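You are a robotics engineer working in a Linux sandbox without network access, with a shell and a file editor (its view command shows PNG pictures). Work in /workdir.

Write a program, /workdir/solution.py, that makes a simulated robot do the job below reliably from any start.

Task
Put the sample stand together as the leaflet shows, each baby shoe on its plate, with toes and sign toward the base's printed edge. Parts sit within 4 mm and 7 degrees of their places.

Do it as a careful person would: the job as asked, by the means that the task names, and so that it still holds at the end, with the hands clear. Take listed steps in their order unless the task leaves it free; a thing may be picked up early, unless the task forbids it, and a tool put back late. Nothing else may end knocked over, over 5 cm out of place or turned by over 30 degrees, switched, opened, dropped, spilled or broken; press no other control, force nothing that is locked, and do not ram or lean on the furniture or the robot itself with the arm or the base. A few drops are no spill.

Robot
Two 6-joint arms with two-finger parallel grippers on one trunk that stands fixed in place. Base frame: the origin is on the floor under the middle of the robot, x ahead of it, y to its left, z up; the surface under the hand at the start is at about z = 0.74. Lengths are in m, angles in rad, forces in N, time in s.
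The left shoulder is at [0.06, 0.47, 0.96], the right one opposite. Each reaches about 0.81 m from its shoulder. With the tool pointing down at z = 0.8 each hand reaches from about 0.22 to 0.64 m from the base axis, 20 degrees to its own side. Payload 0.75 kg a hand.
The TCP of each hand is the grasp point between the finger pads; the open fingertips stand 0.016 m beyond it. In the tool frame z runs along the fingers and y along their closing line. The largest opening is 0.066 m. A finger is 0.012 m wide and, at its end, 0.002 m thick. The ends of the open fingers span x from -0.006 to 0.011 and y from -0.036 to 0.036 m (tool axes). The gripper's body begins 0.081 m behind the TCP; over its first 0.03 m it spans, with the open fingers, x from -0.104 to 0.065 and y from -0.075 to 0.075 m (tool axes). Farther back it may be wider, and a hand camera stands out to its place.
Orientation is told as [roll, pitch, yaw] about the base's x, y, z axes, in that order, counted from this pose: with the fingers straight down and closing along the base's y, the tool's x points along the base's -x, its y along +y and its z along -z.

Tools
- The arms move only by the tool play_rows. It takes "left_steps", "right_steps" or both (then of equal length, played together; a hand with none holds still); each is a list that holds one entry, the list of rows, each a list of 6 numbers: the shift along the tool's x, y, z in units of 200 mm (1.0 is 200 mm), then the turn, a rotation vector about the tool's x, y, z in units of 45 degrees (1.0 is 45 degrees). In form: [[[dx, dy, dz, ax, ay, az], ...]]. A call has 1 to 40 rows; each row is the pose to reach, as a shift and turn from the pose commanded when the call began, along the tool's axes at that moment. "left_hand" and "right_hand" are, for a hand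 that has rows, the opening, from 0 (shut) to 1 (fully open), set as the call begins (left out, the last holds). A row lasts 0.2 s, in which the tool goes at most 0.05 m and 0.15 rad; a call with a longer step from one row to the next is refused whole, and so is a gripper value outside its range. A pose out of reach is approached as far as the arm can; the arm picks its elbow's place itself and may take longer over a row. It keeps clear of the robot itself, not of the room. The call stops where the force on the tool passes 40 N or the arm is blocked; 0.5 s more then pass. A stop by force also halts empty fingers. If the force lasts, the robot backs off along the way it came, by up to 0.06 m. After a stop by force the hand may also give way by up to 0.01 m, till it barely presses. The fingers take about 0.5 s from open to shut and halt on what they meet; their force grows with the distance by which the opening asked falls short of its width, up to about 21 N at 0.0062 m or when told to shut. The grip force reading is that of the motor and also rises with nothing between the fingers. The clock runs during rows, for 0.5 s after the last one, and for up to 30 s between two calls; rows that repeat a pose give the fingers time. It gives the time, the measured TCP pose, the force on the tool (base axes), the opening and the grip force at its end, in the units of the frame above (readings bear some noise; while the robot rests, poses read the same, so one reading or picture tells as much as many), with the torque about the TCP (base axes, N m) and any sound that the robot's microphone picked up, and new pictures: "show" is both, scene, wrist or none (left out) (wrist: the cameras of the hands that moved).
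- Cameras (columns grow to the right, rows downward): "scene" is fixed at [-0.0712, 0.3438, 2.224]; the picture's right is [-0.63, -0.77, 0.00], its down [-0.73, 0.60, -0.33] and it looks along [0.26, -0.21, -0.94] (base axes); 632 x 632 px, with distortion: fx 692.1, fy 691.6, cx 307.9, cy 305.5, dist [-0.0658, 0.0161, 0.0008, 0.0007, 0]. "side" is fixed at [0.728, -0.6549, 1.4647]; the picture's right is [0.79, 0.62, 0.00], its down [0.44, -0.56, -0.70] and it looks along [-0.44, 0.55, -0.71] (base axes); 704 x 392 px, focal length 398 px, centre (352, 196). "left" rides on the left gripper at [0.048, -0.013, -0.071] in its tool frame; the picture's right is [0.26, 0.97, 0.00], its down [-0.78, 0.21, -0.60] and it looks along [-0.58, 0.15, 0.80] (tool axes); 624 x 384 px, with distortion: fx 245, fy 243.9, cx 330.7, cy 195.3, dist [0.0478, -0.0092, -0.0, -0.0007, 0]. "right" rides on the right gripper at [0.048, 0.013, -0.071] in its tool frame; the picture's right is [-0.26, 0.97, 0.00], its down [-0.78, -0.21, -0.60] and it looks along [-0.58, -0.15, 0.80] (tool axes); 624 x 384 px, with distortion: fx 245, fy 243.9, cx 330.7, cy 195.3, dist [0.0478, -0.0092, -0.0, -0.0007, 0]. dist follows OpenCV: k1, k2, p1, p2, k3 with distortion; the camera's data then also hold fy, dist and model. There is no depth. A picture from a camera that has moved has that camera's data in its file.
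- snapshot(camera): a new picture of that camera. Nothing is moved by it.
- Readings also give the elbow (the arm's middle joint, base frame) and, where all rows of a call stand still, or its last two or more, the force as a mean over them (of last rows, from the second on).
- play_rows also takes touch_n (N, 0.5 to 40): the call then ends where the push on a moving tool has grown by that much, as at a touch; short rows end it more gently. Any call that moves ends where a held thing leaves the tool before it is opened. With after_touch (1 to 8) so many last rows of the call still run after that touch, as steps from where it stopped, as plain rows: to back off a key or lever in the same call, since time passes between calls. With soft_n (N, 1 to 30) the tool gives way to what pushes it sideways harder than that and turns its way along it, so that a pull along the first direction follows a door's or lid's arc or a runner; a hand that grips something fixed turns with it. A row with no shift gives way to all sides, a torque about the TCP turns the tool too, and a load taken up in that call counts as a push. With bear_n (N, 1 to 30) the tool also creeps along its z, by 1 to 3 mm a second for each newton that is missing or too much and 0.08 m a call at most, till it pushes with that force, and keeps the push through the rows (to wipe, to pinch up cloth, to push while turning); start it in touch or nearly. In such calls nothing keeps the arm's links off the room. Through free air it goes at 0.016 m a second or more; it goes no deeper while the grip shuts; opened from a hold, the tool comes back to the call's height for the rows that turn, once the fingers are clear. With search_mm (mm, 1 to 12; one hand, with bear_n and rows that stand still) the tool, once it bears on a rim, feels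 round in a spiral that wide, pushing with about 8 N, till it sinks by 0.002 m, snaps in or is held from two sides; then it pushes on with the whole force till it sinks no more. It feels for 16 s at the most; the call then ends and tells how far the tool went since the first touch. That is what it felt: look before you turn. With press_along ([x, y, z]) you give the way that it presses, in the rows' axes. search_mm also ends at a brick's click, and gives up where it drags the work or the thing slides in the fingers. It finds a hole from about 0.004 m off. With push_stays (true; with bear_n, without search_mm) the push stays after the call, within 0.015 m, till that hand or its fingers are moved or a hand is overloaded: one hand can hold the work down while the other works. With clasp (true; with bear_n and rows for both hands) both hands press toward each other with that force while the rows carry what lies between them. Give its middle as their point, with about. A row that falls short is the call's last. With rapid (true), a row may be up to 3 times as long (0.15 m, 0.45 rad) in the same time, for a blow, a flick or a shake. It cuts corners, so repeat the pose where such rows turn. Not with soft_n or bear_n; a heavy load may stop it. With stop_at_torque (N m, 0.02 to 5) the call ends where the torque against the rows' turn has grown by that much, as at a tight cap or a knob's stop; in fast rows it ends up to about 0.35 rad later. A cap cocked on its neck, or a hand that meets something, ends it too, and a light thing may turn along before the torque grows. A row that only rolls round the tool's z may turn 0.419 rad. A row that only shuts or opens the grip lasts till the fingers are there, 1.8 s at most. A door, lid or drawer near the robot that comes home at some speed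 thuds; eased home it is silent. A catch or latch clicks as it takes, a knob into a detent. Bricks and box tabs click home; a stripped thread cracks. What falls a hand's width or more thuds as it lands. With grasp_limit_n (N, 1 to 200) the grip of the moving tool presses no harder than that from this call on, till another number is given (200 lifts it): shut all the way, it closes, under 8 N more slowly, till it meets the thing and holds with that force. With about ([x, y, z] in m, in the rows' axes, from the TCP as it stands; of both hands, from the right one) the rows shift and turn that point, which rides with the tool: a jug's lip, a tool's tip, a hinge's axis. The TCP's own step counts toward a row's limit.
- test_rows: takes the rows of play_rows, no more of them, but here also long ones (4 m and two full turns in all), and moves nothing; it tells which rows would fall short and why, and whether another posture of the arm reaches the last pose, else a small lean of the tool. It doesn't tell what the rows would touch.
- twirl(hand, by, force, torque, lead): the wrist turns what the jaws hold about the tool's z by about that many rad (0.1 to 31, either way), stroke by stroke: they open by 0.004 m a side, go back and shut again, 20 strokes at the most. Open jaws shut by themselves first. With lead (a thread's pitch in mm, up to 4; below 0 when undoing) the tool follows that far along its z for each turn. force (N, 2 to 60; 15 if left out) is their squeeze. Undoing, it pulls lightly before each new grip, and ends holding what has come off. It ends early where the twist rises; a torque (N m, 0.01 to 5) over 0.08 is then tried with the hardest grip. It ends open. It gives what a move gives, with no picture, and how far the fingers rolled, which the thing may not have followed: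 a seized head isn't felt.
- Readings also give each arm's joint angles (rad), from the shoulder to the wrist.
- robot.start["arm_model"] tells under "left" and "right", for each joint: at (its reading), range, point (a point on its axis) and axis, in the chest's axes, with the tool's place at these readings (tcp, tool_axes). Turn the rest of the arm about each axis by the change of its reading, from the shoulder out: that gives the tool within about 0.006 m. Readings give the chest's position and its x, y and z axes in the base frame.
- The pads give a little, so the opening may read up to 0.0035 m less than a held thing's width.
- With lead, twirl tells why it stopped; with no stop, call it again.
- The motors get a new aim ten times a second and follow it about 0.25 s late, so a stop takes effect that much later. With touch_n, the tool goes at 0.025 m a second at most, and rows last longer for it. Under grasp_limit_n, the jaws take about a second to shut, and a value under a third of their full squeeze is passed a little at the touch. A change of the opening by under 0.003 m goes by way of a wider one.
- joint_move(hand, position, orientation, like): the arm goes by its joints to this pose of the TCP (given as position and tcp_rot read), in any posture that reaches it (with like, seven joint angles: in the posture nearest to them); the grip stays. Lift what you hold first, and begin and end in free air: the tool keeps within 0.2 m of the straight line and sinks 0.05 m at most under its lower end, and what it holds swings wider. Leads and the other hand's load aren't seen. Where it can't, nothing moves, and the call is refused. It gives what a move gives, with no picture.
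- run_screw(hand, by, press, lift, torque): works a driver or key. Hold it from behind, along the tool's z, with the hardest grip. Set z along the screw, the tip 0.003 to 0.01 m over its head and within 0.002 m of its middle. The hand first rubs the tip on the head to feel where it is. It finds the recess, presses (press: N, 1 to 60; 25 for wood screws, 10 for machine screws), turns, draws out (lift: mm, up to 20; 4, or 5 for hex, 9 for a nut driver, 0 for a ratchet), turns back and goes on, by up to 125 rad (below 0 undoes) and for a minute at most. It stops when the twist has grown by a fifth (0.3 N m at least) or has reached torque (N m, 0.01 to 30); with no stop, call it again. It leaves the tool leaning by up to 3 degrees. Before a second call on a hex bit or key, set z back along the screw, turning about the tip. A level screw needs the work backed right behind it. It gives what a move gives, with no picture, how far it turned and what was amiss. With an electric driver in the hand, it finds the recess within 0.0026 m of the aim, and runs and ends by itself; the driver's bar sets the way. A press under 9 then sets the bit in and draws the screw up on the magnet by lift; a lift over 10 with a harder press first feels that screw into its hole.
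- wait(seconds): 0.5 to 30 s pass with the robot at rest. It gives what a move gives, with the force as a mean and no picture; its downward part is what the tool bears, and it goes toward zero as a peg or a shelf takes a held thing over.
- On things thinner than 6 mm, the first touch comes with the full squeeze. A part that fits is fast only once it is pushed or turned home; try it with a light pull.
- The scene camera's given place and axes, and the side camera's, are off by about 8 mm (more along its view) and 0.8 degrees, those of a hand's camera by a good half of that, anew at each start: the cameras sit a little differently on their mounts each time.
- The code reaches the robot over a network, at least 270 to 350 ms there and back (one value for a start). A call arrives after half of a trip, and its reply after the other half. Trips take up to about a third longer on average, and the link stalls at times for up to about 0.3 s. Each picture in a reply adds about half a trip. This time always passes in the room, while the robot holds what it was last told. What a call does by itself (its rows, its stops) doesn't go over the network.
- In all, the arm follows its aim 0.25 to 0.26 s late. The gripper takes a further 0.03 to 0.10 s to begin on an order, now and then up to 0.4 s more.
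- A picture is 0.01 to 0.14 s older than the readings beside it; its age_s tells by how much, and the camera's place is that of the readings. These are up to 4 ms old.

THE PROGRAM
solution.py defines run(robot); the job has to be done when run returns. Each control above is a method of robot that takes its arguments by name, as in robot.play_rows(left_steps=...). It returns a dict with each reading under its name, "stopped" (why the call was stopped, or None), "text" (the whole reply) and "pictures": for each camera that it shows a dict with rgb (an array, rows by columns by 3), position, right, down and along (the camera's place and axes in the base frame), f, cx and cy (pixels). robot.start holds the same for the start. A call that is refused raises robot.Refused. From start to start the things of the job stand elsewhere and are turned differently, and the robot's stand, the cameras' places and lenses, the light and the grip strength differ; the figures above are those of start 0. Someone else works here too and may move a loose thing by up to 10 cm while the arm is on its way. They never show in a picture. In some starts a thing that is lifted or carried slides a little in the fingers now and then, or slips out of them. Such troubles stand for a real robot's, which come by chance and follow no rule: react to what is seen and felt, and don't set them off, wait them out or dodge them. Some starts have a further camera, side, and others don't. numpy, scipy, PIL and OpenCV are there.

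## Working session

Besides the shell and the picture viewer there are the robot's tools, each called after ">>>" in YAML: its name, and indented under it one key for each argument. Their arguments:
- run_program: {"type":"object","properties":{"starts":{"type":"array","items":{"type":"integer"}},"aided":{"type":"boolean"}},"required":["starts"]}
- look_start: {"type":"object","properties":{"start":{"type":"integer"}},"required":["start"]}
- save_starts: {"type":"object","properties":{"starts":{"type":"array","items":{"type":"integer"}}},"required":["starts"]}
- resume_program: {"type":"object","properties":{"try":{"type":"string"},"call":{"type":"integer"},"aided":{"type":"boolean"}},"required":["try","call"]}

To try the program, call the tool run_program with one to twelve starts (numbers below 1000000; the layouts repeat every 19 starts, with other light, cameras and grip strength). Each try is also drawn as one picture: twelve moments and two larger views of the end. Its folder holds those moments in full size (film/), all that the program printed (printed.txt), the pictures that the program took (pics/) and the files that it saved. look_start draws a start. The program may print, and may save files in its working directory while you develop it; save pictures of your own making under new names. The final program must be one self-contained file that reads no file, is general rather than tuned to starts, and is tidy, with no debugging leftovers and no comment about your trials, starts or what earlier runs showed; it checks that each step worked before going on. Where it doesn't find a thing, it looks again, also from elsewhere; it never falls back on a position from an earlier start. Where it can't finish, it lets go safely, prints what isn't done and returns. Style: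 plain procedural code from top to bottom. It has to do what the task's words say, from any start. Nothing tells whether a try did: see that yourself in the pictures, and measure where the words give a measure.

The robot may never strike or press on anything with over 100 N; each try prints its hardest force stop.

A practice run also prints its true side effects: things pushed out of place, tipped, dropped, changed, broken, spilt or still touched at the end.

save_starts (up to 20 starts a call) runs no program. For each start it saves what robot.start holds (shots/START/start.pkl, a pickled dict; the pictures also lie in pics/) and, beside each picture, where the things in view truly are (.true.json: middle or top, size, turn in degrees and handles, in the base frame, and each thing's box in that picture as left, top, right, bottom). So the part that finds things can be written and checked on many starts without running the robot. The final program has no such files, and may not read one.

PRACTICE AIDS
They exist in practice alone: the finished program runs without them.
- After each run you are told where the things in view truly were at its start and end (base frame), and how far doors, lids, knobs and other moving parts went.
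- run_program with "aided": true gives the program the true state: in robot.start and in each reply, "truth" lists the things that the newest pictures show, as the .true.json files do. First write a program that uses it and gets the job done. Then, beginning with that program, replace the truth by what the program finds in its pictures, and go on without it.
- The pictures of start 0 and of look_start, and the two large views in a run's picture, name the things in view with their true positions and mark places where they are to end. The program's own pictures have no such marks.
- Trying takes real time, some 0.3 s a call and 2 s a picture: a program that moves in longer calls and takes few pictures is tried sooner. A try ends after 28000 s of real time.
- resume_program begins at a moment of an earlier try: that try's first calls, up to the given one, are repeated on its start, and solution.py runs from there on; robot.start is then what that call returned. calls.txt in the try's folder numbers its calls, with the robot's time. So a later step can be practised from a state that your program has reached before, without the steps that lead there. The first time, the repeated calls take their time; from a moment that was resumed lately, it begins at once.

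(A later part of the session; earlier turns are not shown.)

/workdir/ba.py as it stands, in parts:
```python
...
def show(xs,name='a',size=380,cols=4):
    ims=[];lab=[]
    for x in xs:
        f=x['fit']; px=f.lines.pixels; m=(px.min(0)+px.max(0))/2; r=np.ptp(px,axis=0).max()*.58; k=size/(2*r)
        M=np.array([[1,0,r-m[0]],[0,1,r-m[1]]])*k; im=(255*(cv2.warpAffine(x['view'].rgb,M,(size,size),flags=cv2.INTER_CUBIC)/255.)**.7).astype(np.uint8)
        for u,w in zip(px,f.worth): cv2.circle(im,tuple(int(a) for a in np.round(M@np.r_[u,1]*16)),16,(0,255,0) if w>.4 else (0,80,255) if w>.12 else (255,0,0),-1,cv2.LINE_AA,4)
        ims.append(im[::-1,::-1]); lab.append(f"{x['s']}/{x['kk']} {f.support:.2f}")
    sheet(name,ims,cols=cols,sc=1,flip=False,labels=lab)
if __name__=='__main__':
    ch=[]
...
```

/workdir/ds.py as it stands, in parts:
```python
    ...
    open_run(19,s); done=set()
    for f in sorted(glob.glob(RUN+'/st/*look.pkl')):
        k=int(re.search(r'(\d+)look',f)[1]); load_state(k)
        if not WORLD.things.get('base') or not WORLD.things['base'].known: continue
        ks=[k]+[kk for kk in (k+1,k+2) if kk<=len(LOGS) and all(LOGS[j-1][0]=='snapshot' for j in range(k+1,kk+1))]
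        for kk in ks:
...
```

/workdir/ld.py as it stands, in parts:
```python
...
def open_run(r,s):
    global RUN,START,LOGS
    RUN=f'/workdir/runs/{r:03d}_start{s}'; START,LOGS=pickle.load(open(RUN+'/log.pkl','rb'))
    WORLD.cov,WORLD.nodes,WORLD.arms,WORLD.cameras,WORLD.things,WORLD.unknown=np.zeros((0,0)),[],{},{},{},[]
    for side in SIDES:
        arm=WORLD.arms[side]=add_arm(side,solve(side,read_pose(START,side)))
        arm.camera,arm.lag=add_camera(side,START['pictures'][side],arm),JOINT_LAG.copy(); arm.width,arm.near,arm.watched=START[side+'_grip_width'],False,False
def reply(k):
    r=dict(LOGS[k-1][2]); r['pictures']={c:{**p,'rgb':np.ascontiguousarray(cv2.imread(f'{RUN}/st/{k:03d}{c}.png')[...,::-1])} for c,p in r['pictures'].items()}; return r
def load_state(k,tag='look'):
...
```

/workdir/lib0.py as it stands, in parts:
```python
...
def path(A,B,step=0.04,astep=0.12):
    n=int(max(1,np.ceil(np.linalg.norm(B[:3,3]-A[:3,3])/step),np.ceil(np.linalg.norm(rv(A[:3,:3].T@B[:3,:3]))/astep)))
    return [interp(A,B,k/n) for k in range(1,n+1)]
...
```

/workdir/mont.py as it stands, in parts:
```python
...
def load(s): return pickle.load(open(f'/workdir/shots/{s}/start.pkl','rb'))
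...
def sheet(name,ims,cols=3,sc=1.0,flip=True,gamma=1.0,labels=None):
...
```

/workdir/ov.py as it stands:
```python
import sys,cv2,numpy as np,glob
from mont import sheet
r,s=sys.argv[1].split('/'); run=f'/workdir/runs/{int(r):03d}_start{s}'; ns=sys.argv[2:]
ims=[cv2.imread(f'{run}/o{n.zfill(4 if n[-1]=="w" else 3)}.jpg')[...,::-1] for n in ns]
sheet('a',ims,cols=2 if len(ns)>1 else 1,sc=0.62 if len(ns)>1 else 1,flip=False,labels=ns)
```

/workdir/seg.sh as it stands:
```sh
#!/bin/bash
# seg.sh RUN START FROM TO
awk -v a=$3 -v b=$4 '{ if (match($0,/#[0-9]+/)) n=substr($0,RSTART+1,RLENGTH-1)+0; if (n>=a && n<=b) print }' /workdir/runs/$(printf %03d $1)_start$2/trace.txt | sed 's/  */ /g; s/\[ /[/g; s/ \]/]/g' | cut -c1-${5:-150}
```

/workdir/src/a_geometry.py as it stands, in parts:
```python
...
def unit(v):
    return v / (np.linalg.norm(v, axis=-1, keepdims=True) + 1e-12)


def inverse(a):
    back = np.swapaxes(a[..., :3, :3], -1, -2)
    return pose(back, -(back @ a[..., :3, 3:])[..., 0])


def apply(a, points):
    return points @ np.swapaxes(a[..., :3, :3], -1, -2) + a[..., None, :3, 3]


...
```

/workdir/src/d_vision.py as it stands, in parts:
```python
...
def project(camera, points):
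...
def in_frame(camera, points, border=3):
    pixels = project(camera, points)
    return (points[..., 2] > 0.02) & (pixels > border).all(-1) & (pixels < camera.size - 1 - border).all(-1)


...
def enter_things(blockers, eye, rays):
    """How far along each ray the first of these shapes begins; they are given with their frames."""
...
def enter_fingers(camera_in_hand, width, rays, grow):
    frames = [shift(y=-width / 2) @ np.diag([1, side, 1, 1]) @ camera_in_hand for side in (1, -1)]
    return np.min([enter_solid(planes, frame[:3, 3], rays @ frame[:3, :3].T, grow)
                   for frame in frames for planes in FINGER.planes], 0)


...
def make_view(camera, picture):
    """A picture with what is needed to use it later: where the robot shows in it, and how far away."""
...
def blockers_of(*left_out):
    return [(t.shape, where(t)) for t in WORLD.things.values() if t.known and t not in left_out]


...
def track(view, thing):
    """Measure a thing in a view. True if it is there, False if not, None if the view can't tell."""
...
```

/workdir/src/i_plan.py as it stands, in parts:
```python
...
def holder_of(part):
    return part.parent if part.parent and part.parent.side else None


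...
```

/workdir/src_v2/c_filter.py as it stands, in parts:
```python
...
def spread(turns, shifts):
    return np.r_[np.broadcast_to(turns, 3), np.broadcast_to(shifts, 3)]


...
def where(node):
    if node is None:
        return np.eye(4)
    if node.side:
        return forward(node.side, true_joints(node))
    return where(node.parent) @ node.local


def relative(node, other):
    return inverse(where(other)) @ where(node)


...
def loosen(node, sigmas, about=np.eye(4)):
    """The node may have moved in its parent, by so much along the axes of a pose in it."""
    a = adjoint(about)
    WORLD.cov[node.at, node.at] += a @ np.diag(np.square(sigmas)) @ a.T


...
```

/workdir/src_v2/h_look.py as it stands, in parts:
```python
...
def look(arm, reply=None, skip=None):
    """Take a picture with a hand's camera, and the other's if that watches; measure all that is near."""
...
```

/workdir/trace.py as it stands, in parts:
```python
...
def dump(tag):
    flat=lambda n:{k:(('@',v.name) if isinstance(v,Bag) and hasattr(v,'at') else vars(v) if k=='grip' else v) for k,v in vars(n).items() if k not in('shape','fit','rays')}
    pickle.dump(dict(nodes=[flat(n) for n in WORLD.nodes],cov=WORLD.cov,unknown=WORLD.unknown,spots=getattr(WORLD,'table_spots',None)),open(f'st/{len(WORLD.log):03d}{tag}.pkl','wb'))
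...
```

View /workdir/v/a.png

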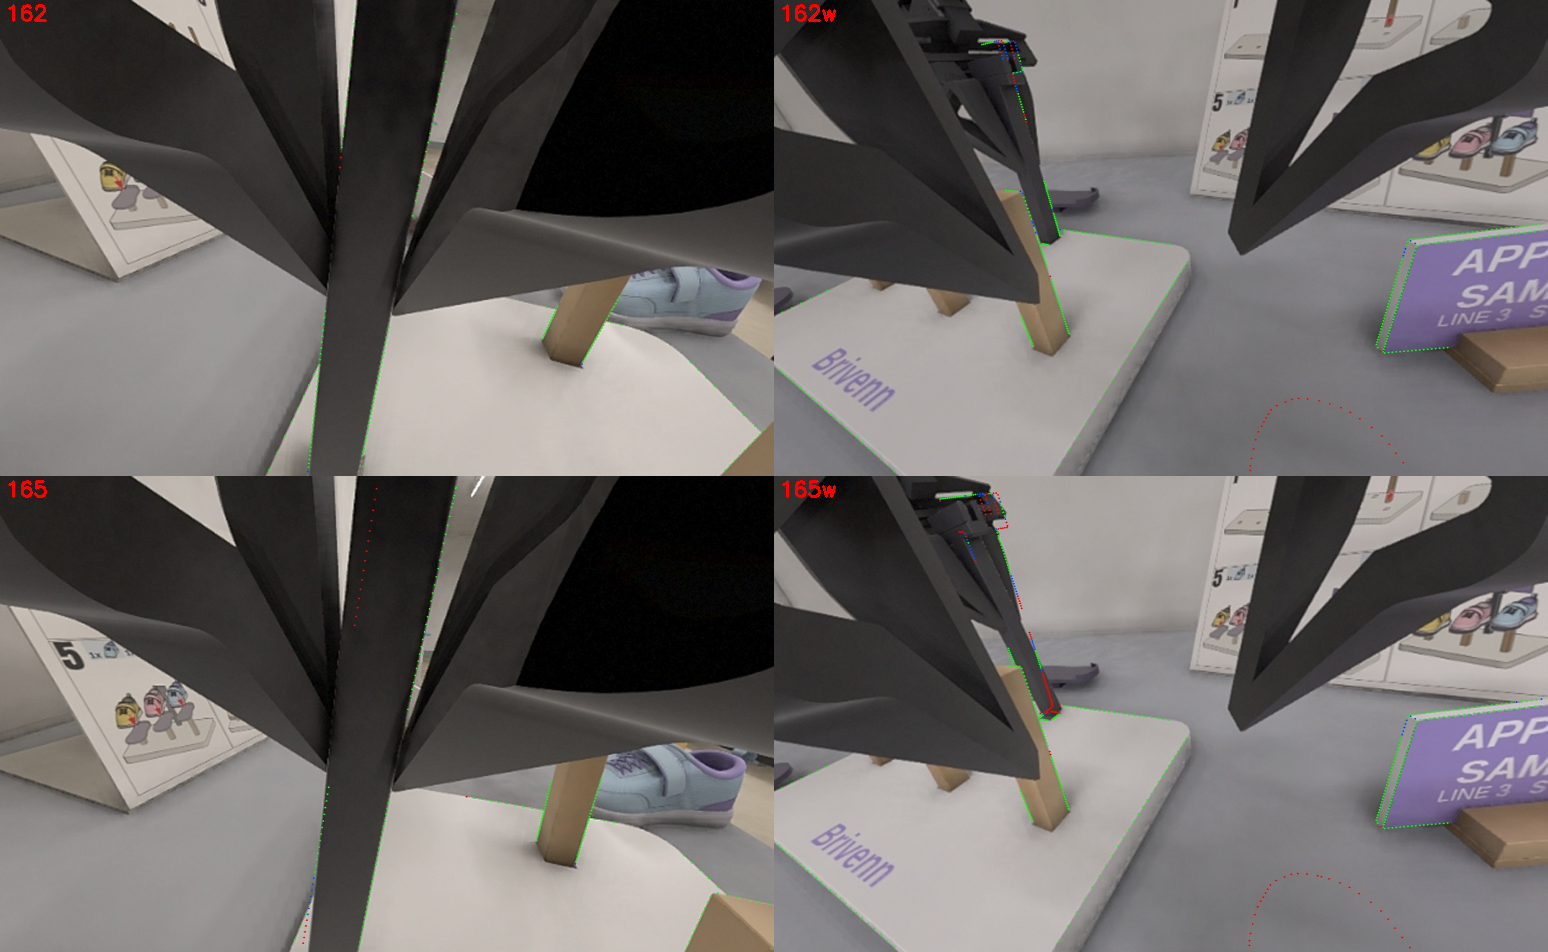

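```bash
cd /workdir; ./seg.sh 19 11 719 760 | grep " hold " | cut -c1-130; ./seg.sh 19 13 160 172; ./seg.sh 19 8 137 152;  python3 ov.py 019/11 730 730w 739 739w
```

```text
 #721 hold w3.8 | sign T81/0,T61/2 (1,1,-1)y-0t0 | sign p T71/3,T68/20 (1,3,0)y0t0
 #724 hold w3.8 | sign T81/0,T70/1 (1,1,-0)y-1t12 | sign p T73/1,T49/2 (-0,0,-1)y-0t0
 #726 hold w3.8 | sign T82/0,T68/1 (0,1,-0)y0t12 | sign p T71/0,T48/0 (-0,0,-1)y-0t0
 #739 hold w3.8 | sign T81/1,T62/1 (1,1,-2)y0t0 | sign p T76/6,T61/19 (1,3,-1)y1t0
 #742 hold w3.8 | sign T79/0,T55/1 (0,1,-0)y-1t11 | sign p T67/1,- (-0,0,-1)y-0t0
 #744 hold w3.8 | sign T76/0,T66/2 (1,0,0)y-1t11 | sign p T69/1,T43/2 (0,0,-1)y-0t0
 #757 hold w3.8 | sign T81/0,T59/2 (1,1,-1)y-0t0 | sign p T71/5,T63/20 (1,3,-0)y0t0
 #760 hold w3.8 | sign T81/0,T66/3 (0,1,0)y-1t12 | sign p T66/1,T50/3 (-0,0,-1)y-0t0
 #160 hold w14.8 | long p T88/0,T86/0 (1,1,0)y1t0 | base T81/1,T86/0 (-3,7,-0)y0t0
 #163 look w35.9 | long p T89/0,T88/1 (0,1,1)y1t0 | base T80/1,T88/1 (-3,7,-0)y0t0
 seated [-0.2 0.2 0.3 0.4 0.1 1.]
#163 pick left hand sign post grip (0,0,100)p30s0.0
 #166 conf w35.9 | sign p - (34,6,0)y77t0
!! sign post: the sign post isn't seen where it was
#166 recover sign post
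#166 find_again sign post
 #167 look w35.9 | sign p F1/0 (35,6,0)y77t0
 #168 look w35.9 | sign p T62/11 (28,-1,0)y73t0
 found True 0.76 (-4,1,0)y5t0
#168 pick left hand sign post grip (0,0,100)p30s0.0
 #169 conf w35.9 | sign p T46/4 (-3,1,0)y1t0
 #170 conf MOVED[-0.2 0.2 180. 6.6 0.4 1.7] w35.9 | sign p T64/13 (3,-1,2)y1t0
#170 pick left hand sign post grip (0,0,100)p30s0.0
 #171 conf w35.9 | sign p T65/1 (2,-1,2)y1t0
 #172 conf w35.9 | sign p T62/0 (2,-1,3)y1t0
 #137 hold w20.3 | short T82/0 (1,-1,1)y2t1 | base T76/0 (2,-2,-0)y-0t0
 #138 hold w20.3 | short T65/0 (1,-0,1)y1t0 | base T76/0 (2,-2,-0)y-1t0
 #140 at [-0.2 -0.3 20.2 175.4 251.9 -4.6] miss [-2. -0.1 -2.6]
 #142 conf MOVED[-0.1 -0.1 9.6 -1.8 1.3 0.] w36.5 | short T72/4 (-1,1,1)y10t0
#142 pick left hand short post grip (0,0,39)p20s0.0
 #143 conf MOVED[0.3 0. -9. 1. -2. -0.1] w36.5 | short T85/9 (1,-1,1)y1t0 [sign post F33/1]
#143 pick left hand short post grip (0,0,39)p20s0.0
 #144 conf w36.5 | short T89/1 (1,-1,1)y0t0 [sign post F34/1]
 #145 conf w36.5 | short T90/0 (1,-1,1)y0t0 [sign post F35/1]
 #146 look w36.5 | short T88/2 (1,-0,1)y-0t0 [sign post F34/1]
 #150 hold w14.8 | short T90/0 (2,-1,-0)y-0t0 | base - (2,-2,-0)y-0t0 [sign post F35/0]
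#150 find_again sign post
 #151 look w14.8 | short T91/0 (2,-1,-1)y23t87 | base - (2,-2,-0)y-0t0
 #152 look w14.8 | short T91/1 (1,1,0)y-4t28 | base - (2,-2,-0)y-1t0
 found True 0.68 (15,-2,0)y65t0
#152 set_in left hand short post 3[ WARN:0@0.008] global loadsave.cpp:275 findDecoder imread_('/workdir/runs/019_start11/o730.jpg'): can't open/read file: check file path/integrity
Traceback (most recent call last):
  File "/workdir/ov.py", line 4, in <module>
    ims=[cv2.imread(f'{run}/o{n.zfill(4 if n[-1]=="w" else 3)}.jpg')[...,::-1] for n in ns]
         ~~~~~~~~~~~~~~~~~~~~~~~~~~~~~~~~~~~~~~~~~~~~~~~~~~~~~~~~~~~^^^^^^^^^^
TypeError: 'NoneType' object is not subscriptable
```

View /workdir/v/a.png

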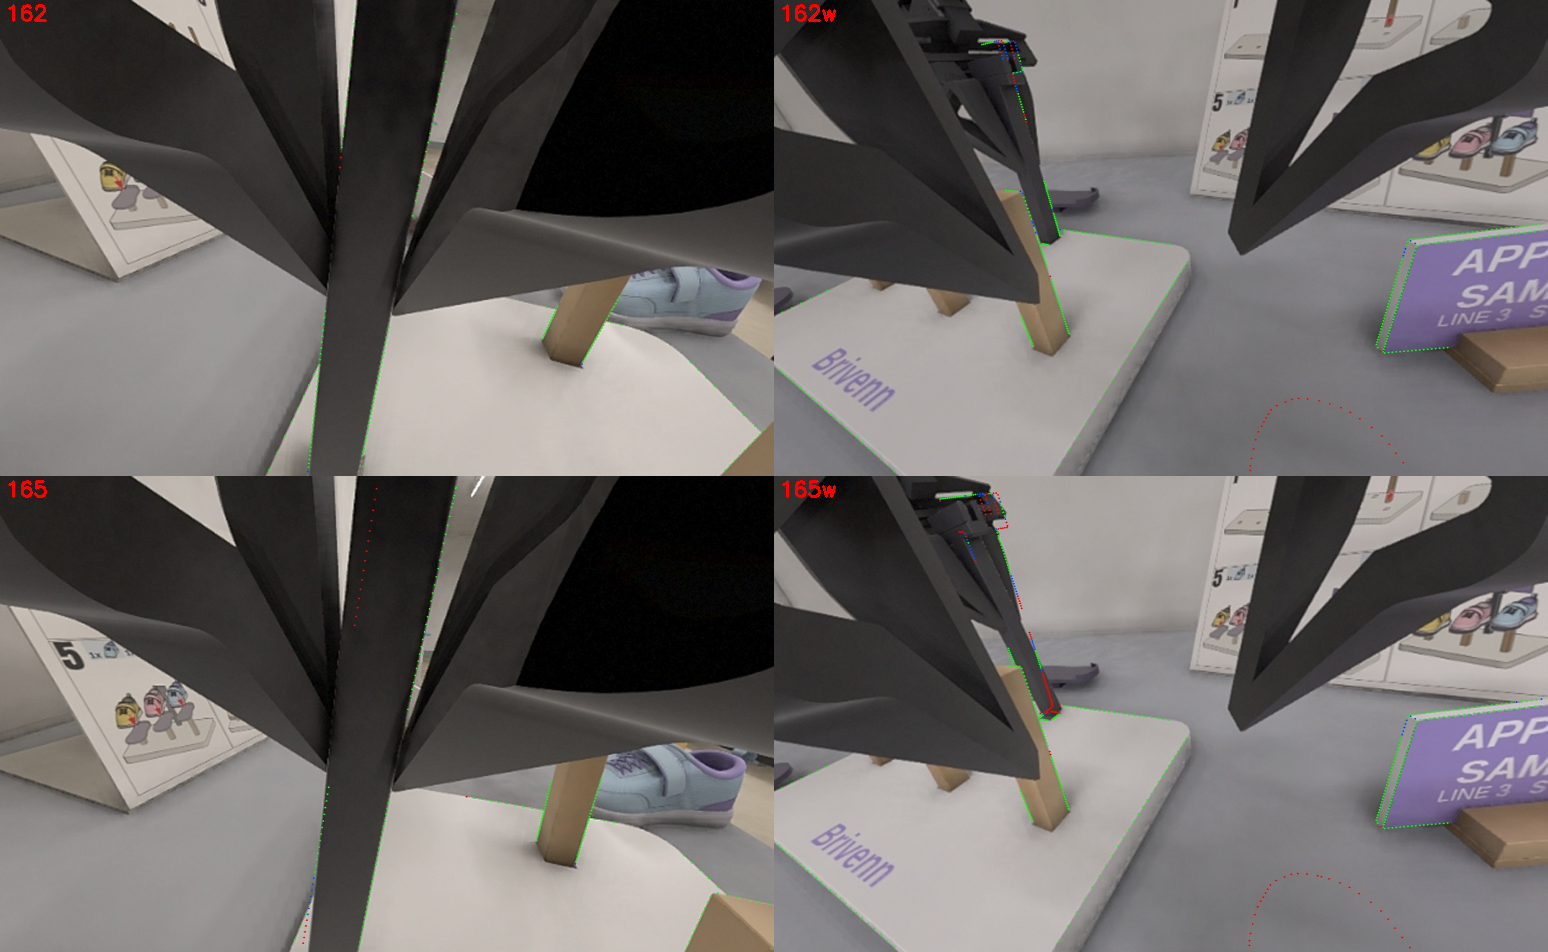

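```bash
cd /workdir; sed -i 's/sc=0.62 if len(ns)>1 else 1/sc=0.55 if len(ns)>1 else 0.8/' ov.py; python3 ov.py 019/11 739 739w
```

```text
(no output)
```

View /workdir/v/a.png

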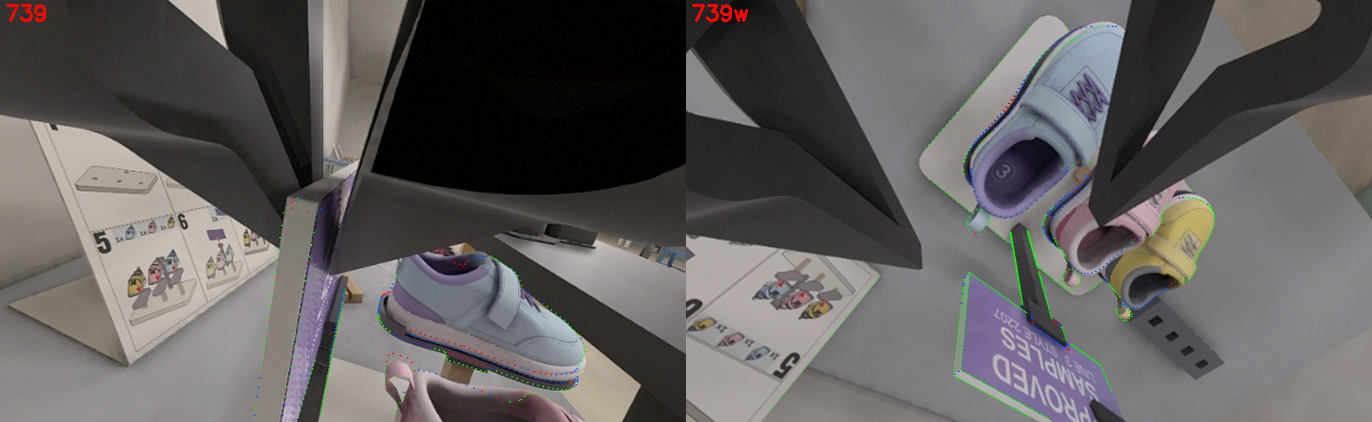

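```bash
cd /workdir; cat > cu.py <<'E'
exec(open('ld.py').read())
import re
def gather(run,starts,kind,spot,dmax):
    D=[]
    for s in starts:
        open_run(run,s); done=set()
        for f in sorted(glob.glob(RUN+'/st/*look.pkl')):
            k=int(re.search(r'(\d+)look',f)[1]); load_state(k)
            for kk in [k]+[kk for kk in (k+1,k+2) if kk<=len(LOGS) and all(LOGS[j-1][0]=='snapshot' for j in range(k+1,kk+1))]:
                for c in LOGS[kk-1][2]['pictures']:
                    if c=='scene' or (kk,c) in done: continue
                    done.add((kk,c)); cam=WORLD.cameras[c]
                    for t in WORLD.things.values():
                        if t.kind!=kind or not t.known or holder_of(t): continue
                        P=relative(t,cam); p=apply(P,np.array([spot])); d=np.linalg.norm(p)
                        if d<dmax and in_frame(cam,p,40).all() and enter_fingers(cam.local,cam.parent.width,p,.008)[0]>1 and (enter_things(blockers_of(t),where(cam)[:3,3],p@where(cam)[:3,:3].T)>1).all():
                            D.append(dict(s=s,k=k,kk=kk,c=c,d=d,name=t.name,eye=unit(inverse(P)[:3,3]-spot),px=project(cam,p)[0]))
    return D
def choose(c,n):
    ch=[min(c,key=lambda i:i['d'])]; E=np.array([i['eye'] for i in c]); d=np.array([i['d'] for i in c]); gap=np.linalg.norm(E-ch[0]['eye'],axis=1)
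    for _ in range(n-1):
        j=np.argmax((gap+.02)/d**2); ch.append(c[j]); gap=np.minimum(gap,np.linalg.norm(E-E[j],axis=1)); gap[j]=-1
    return ch
def closeups(run,xs,spot,r,size=330,cols=4):
    ims=[];lab=[]
    for x in xs:
        open_run(run,x['s']); load_state(x['k']); cam=WORLD.cameras[x['c']]; v=make_view(cam,reply(x['kk'])['pictures'][x['c']]); t=WORLD.things[x['name']]
        loosen(t,spread(.004,.001)); track(v,t); f=t.fit; m=project(cam,apply(relative(t,cam),np.array([spot])))[0]; R=r*245/x['d']; k=size/(2*R)
        M=np.array([[1,0,R-m[0]],[0,1,R-m[1]]])*k; im=(255*(cv2.warpAffine(v.rgb,M,(size,size),flags=cv2.INTER_CUBIC)/255.)**.5).astype(np.uint8)
        for u,w in zip(f.lines.pixels,f.worth) if f else (): cv2.circle(im,tuple(int(a) for a in np.round(M@np.r_[u,1]*16)),16,(0,255,0) if w>.4 else (0,80,255) if w>.12 else (255,0,0),-1,cv2.LINE_AA,4)
        ims.append(im[::-1,::-1]); lab.append(f"{x['s']}/{x['kk']}")
    sheet('a',ims,cols=cols,sc=1,flip=False,labels=lab)
if __name__=='__main__':
    spot=(0,0,.172)
    if not os.path.exists('sp.pkl'): pickle.dump(gather(19,(2,3,4,6,8,11,12,13),'sign post',spot,.16),open('sp.pkl','wb'))
    closeups(19,choose(pickle.load(open('sp.pkl','rb')),8),spot,.03)
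E
python3 cu.py
```

```text
(no output)
```

View /workdir/v/a.png

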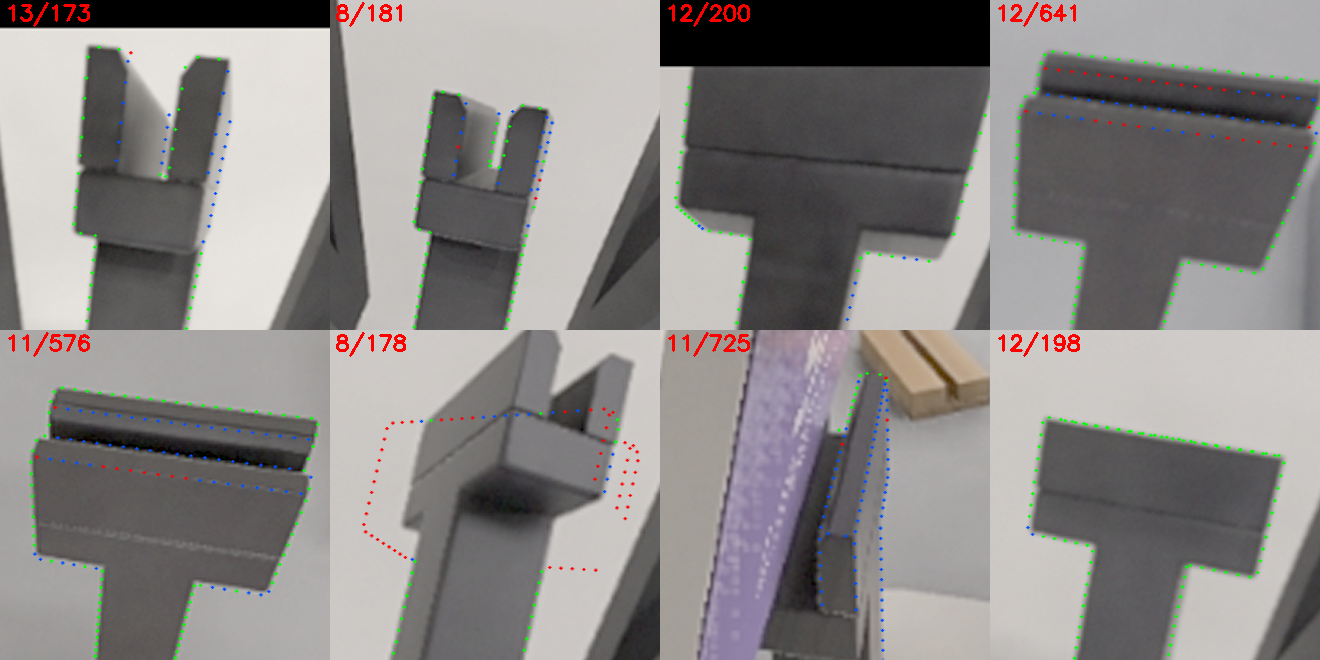

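```bash
cd /workdir; ls; wc -l src/*.py; cat solution.py
```

```text
b_shapes_ba.py
ba.py
c1.py
c2.py
cal.pkl
cal0.py
cal1.py
cal2.py
col.pkl
cu.py
d0.pkl
d14.pkl
d16.pkl
d24.pkl
dev.py
ds.py
e1.py
ed.py
ex.py
fin.py
fing.pkl
kin.py
ld.py
leaf.pkl
lib0.py
lib1.py
m1.py
m2.py
m3.py
m4.py
m5.py
m6.py
m7.py
m8.py
mont.py
ov.py
pics
runs
seg.sh
sh.py
sh2.py
shoe_ds.pkl
shoe_fit.pkl
shoe_p.pkl
shoeviews.pkl
shots
sm.py
solution.py
sp.pkl
src
src.pkl
src_v1
src_v2
src_v2.pkl
start0
t1.py
t2.py
t3.py
t4.py
t5.py
t6.py
t7.py
t8.py
t9.py
tr.py
trace.py
v
vis0.py
wr.py
   142 src/a_geometry.py
   209 src/b_shapes.py
   126 src/c_filter.py
   357 src/d_vision.py
   243 src/e_find.py
   110 src/f_motion.py
   148 src/g_room.py
   229 src/h_look.py
   252 src/i_plan.py
   401 src/j_act.py
  2217 total
import glob,os
os.environ['OMP_NUM_THREADS']=os.environ['OPENBLAS_NUM_THREADS']='1'
for f in sorted(glob.glob('/workdir/src/[a-z]_*.py')): exec(compile(open(f).read(),f,'exec'))
cv2.setNumThreads(1)
exec(open('/workdir/dev.py').read())
exec(open('/workdir/trace.py').read())
```

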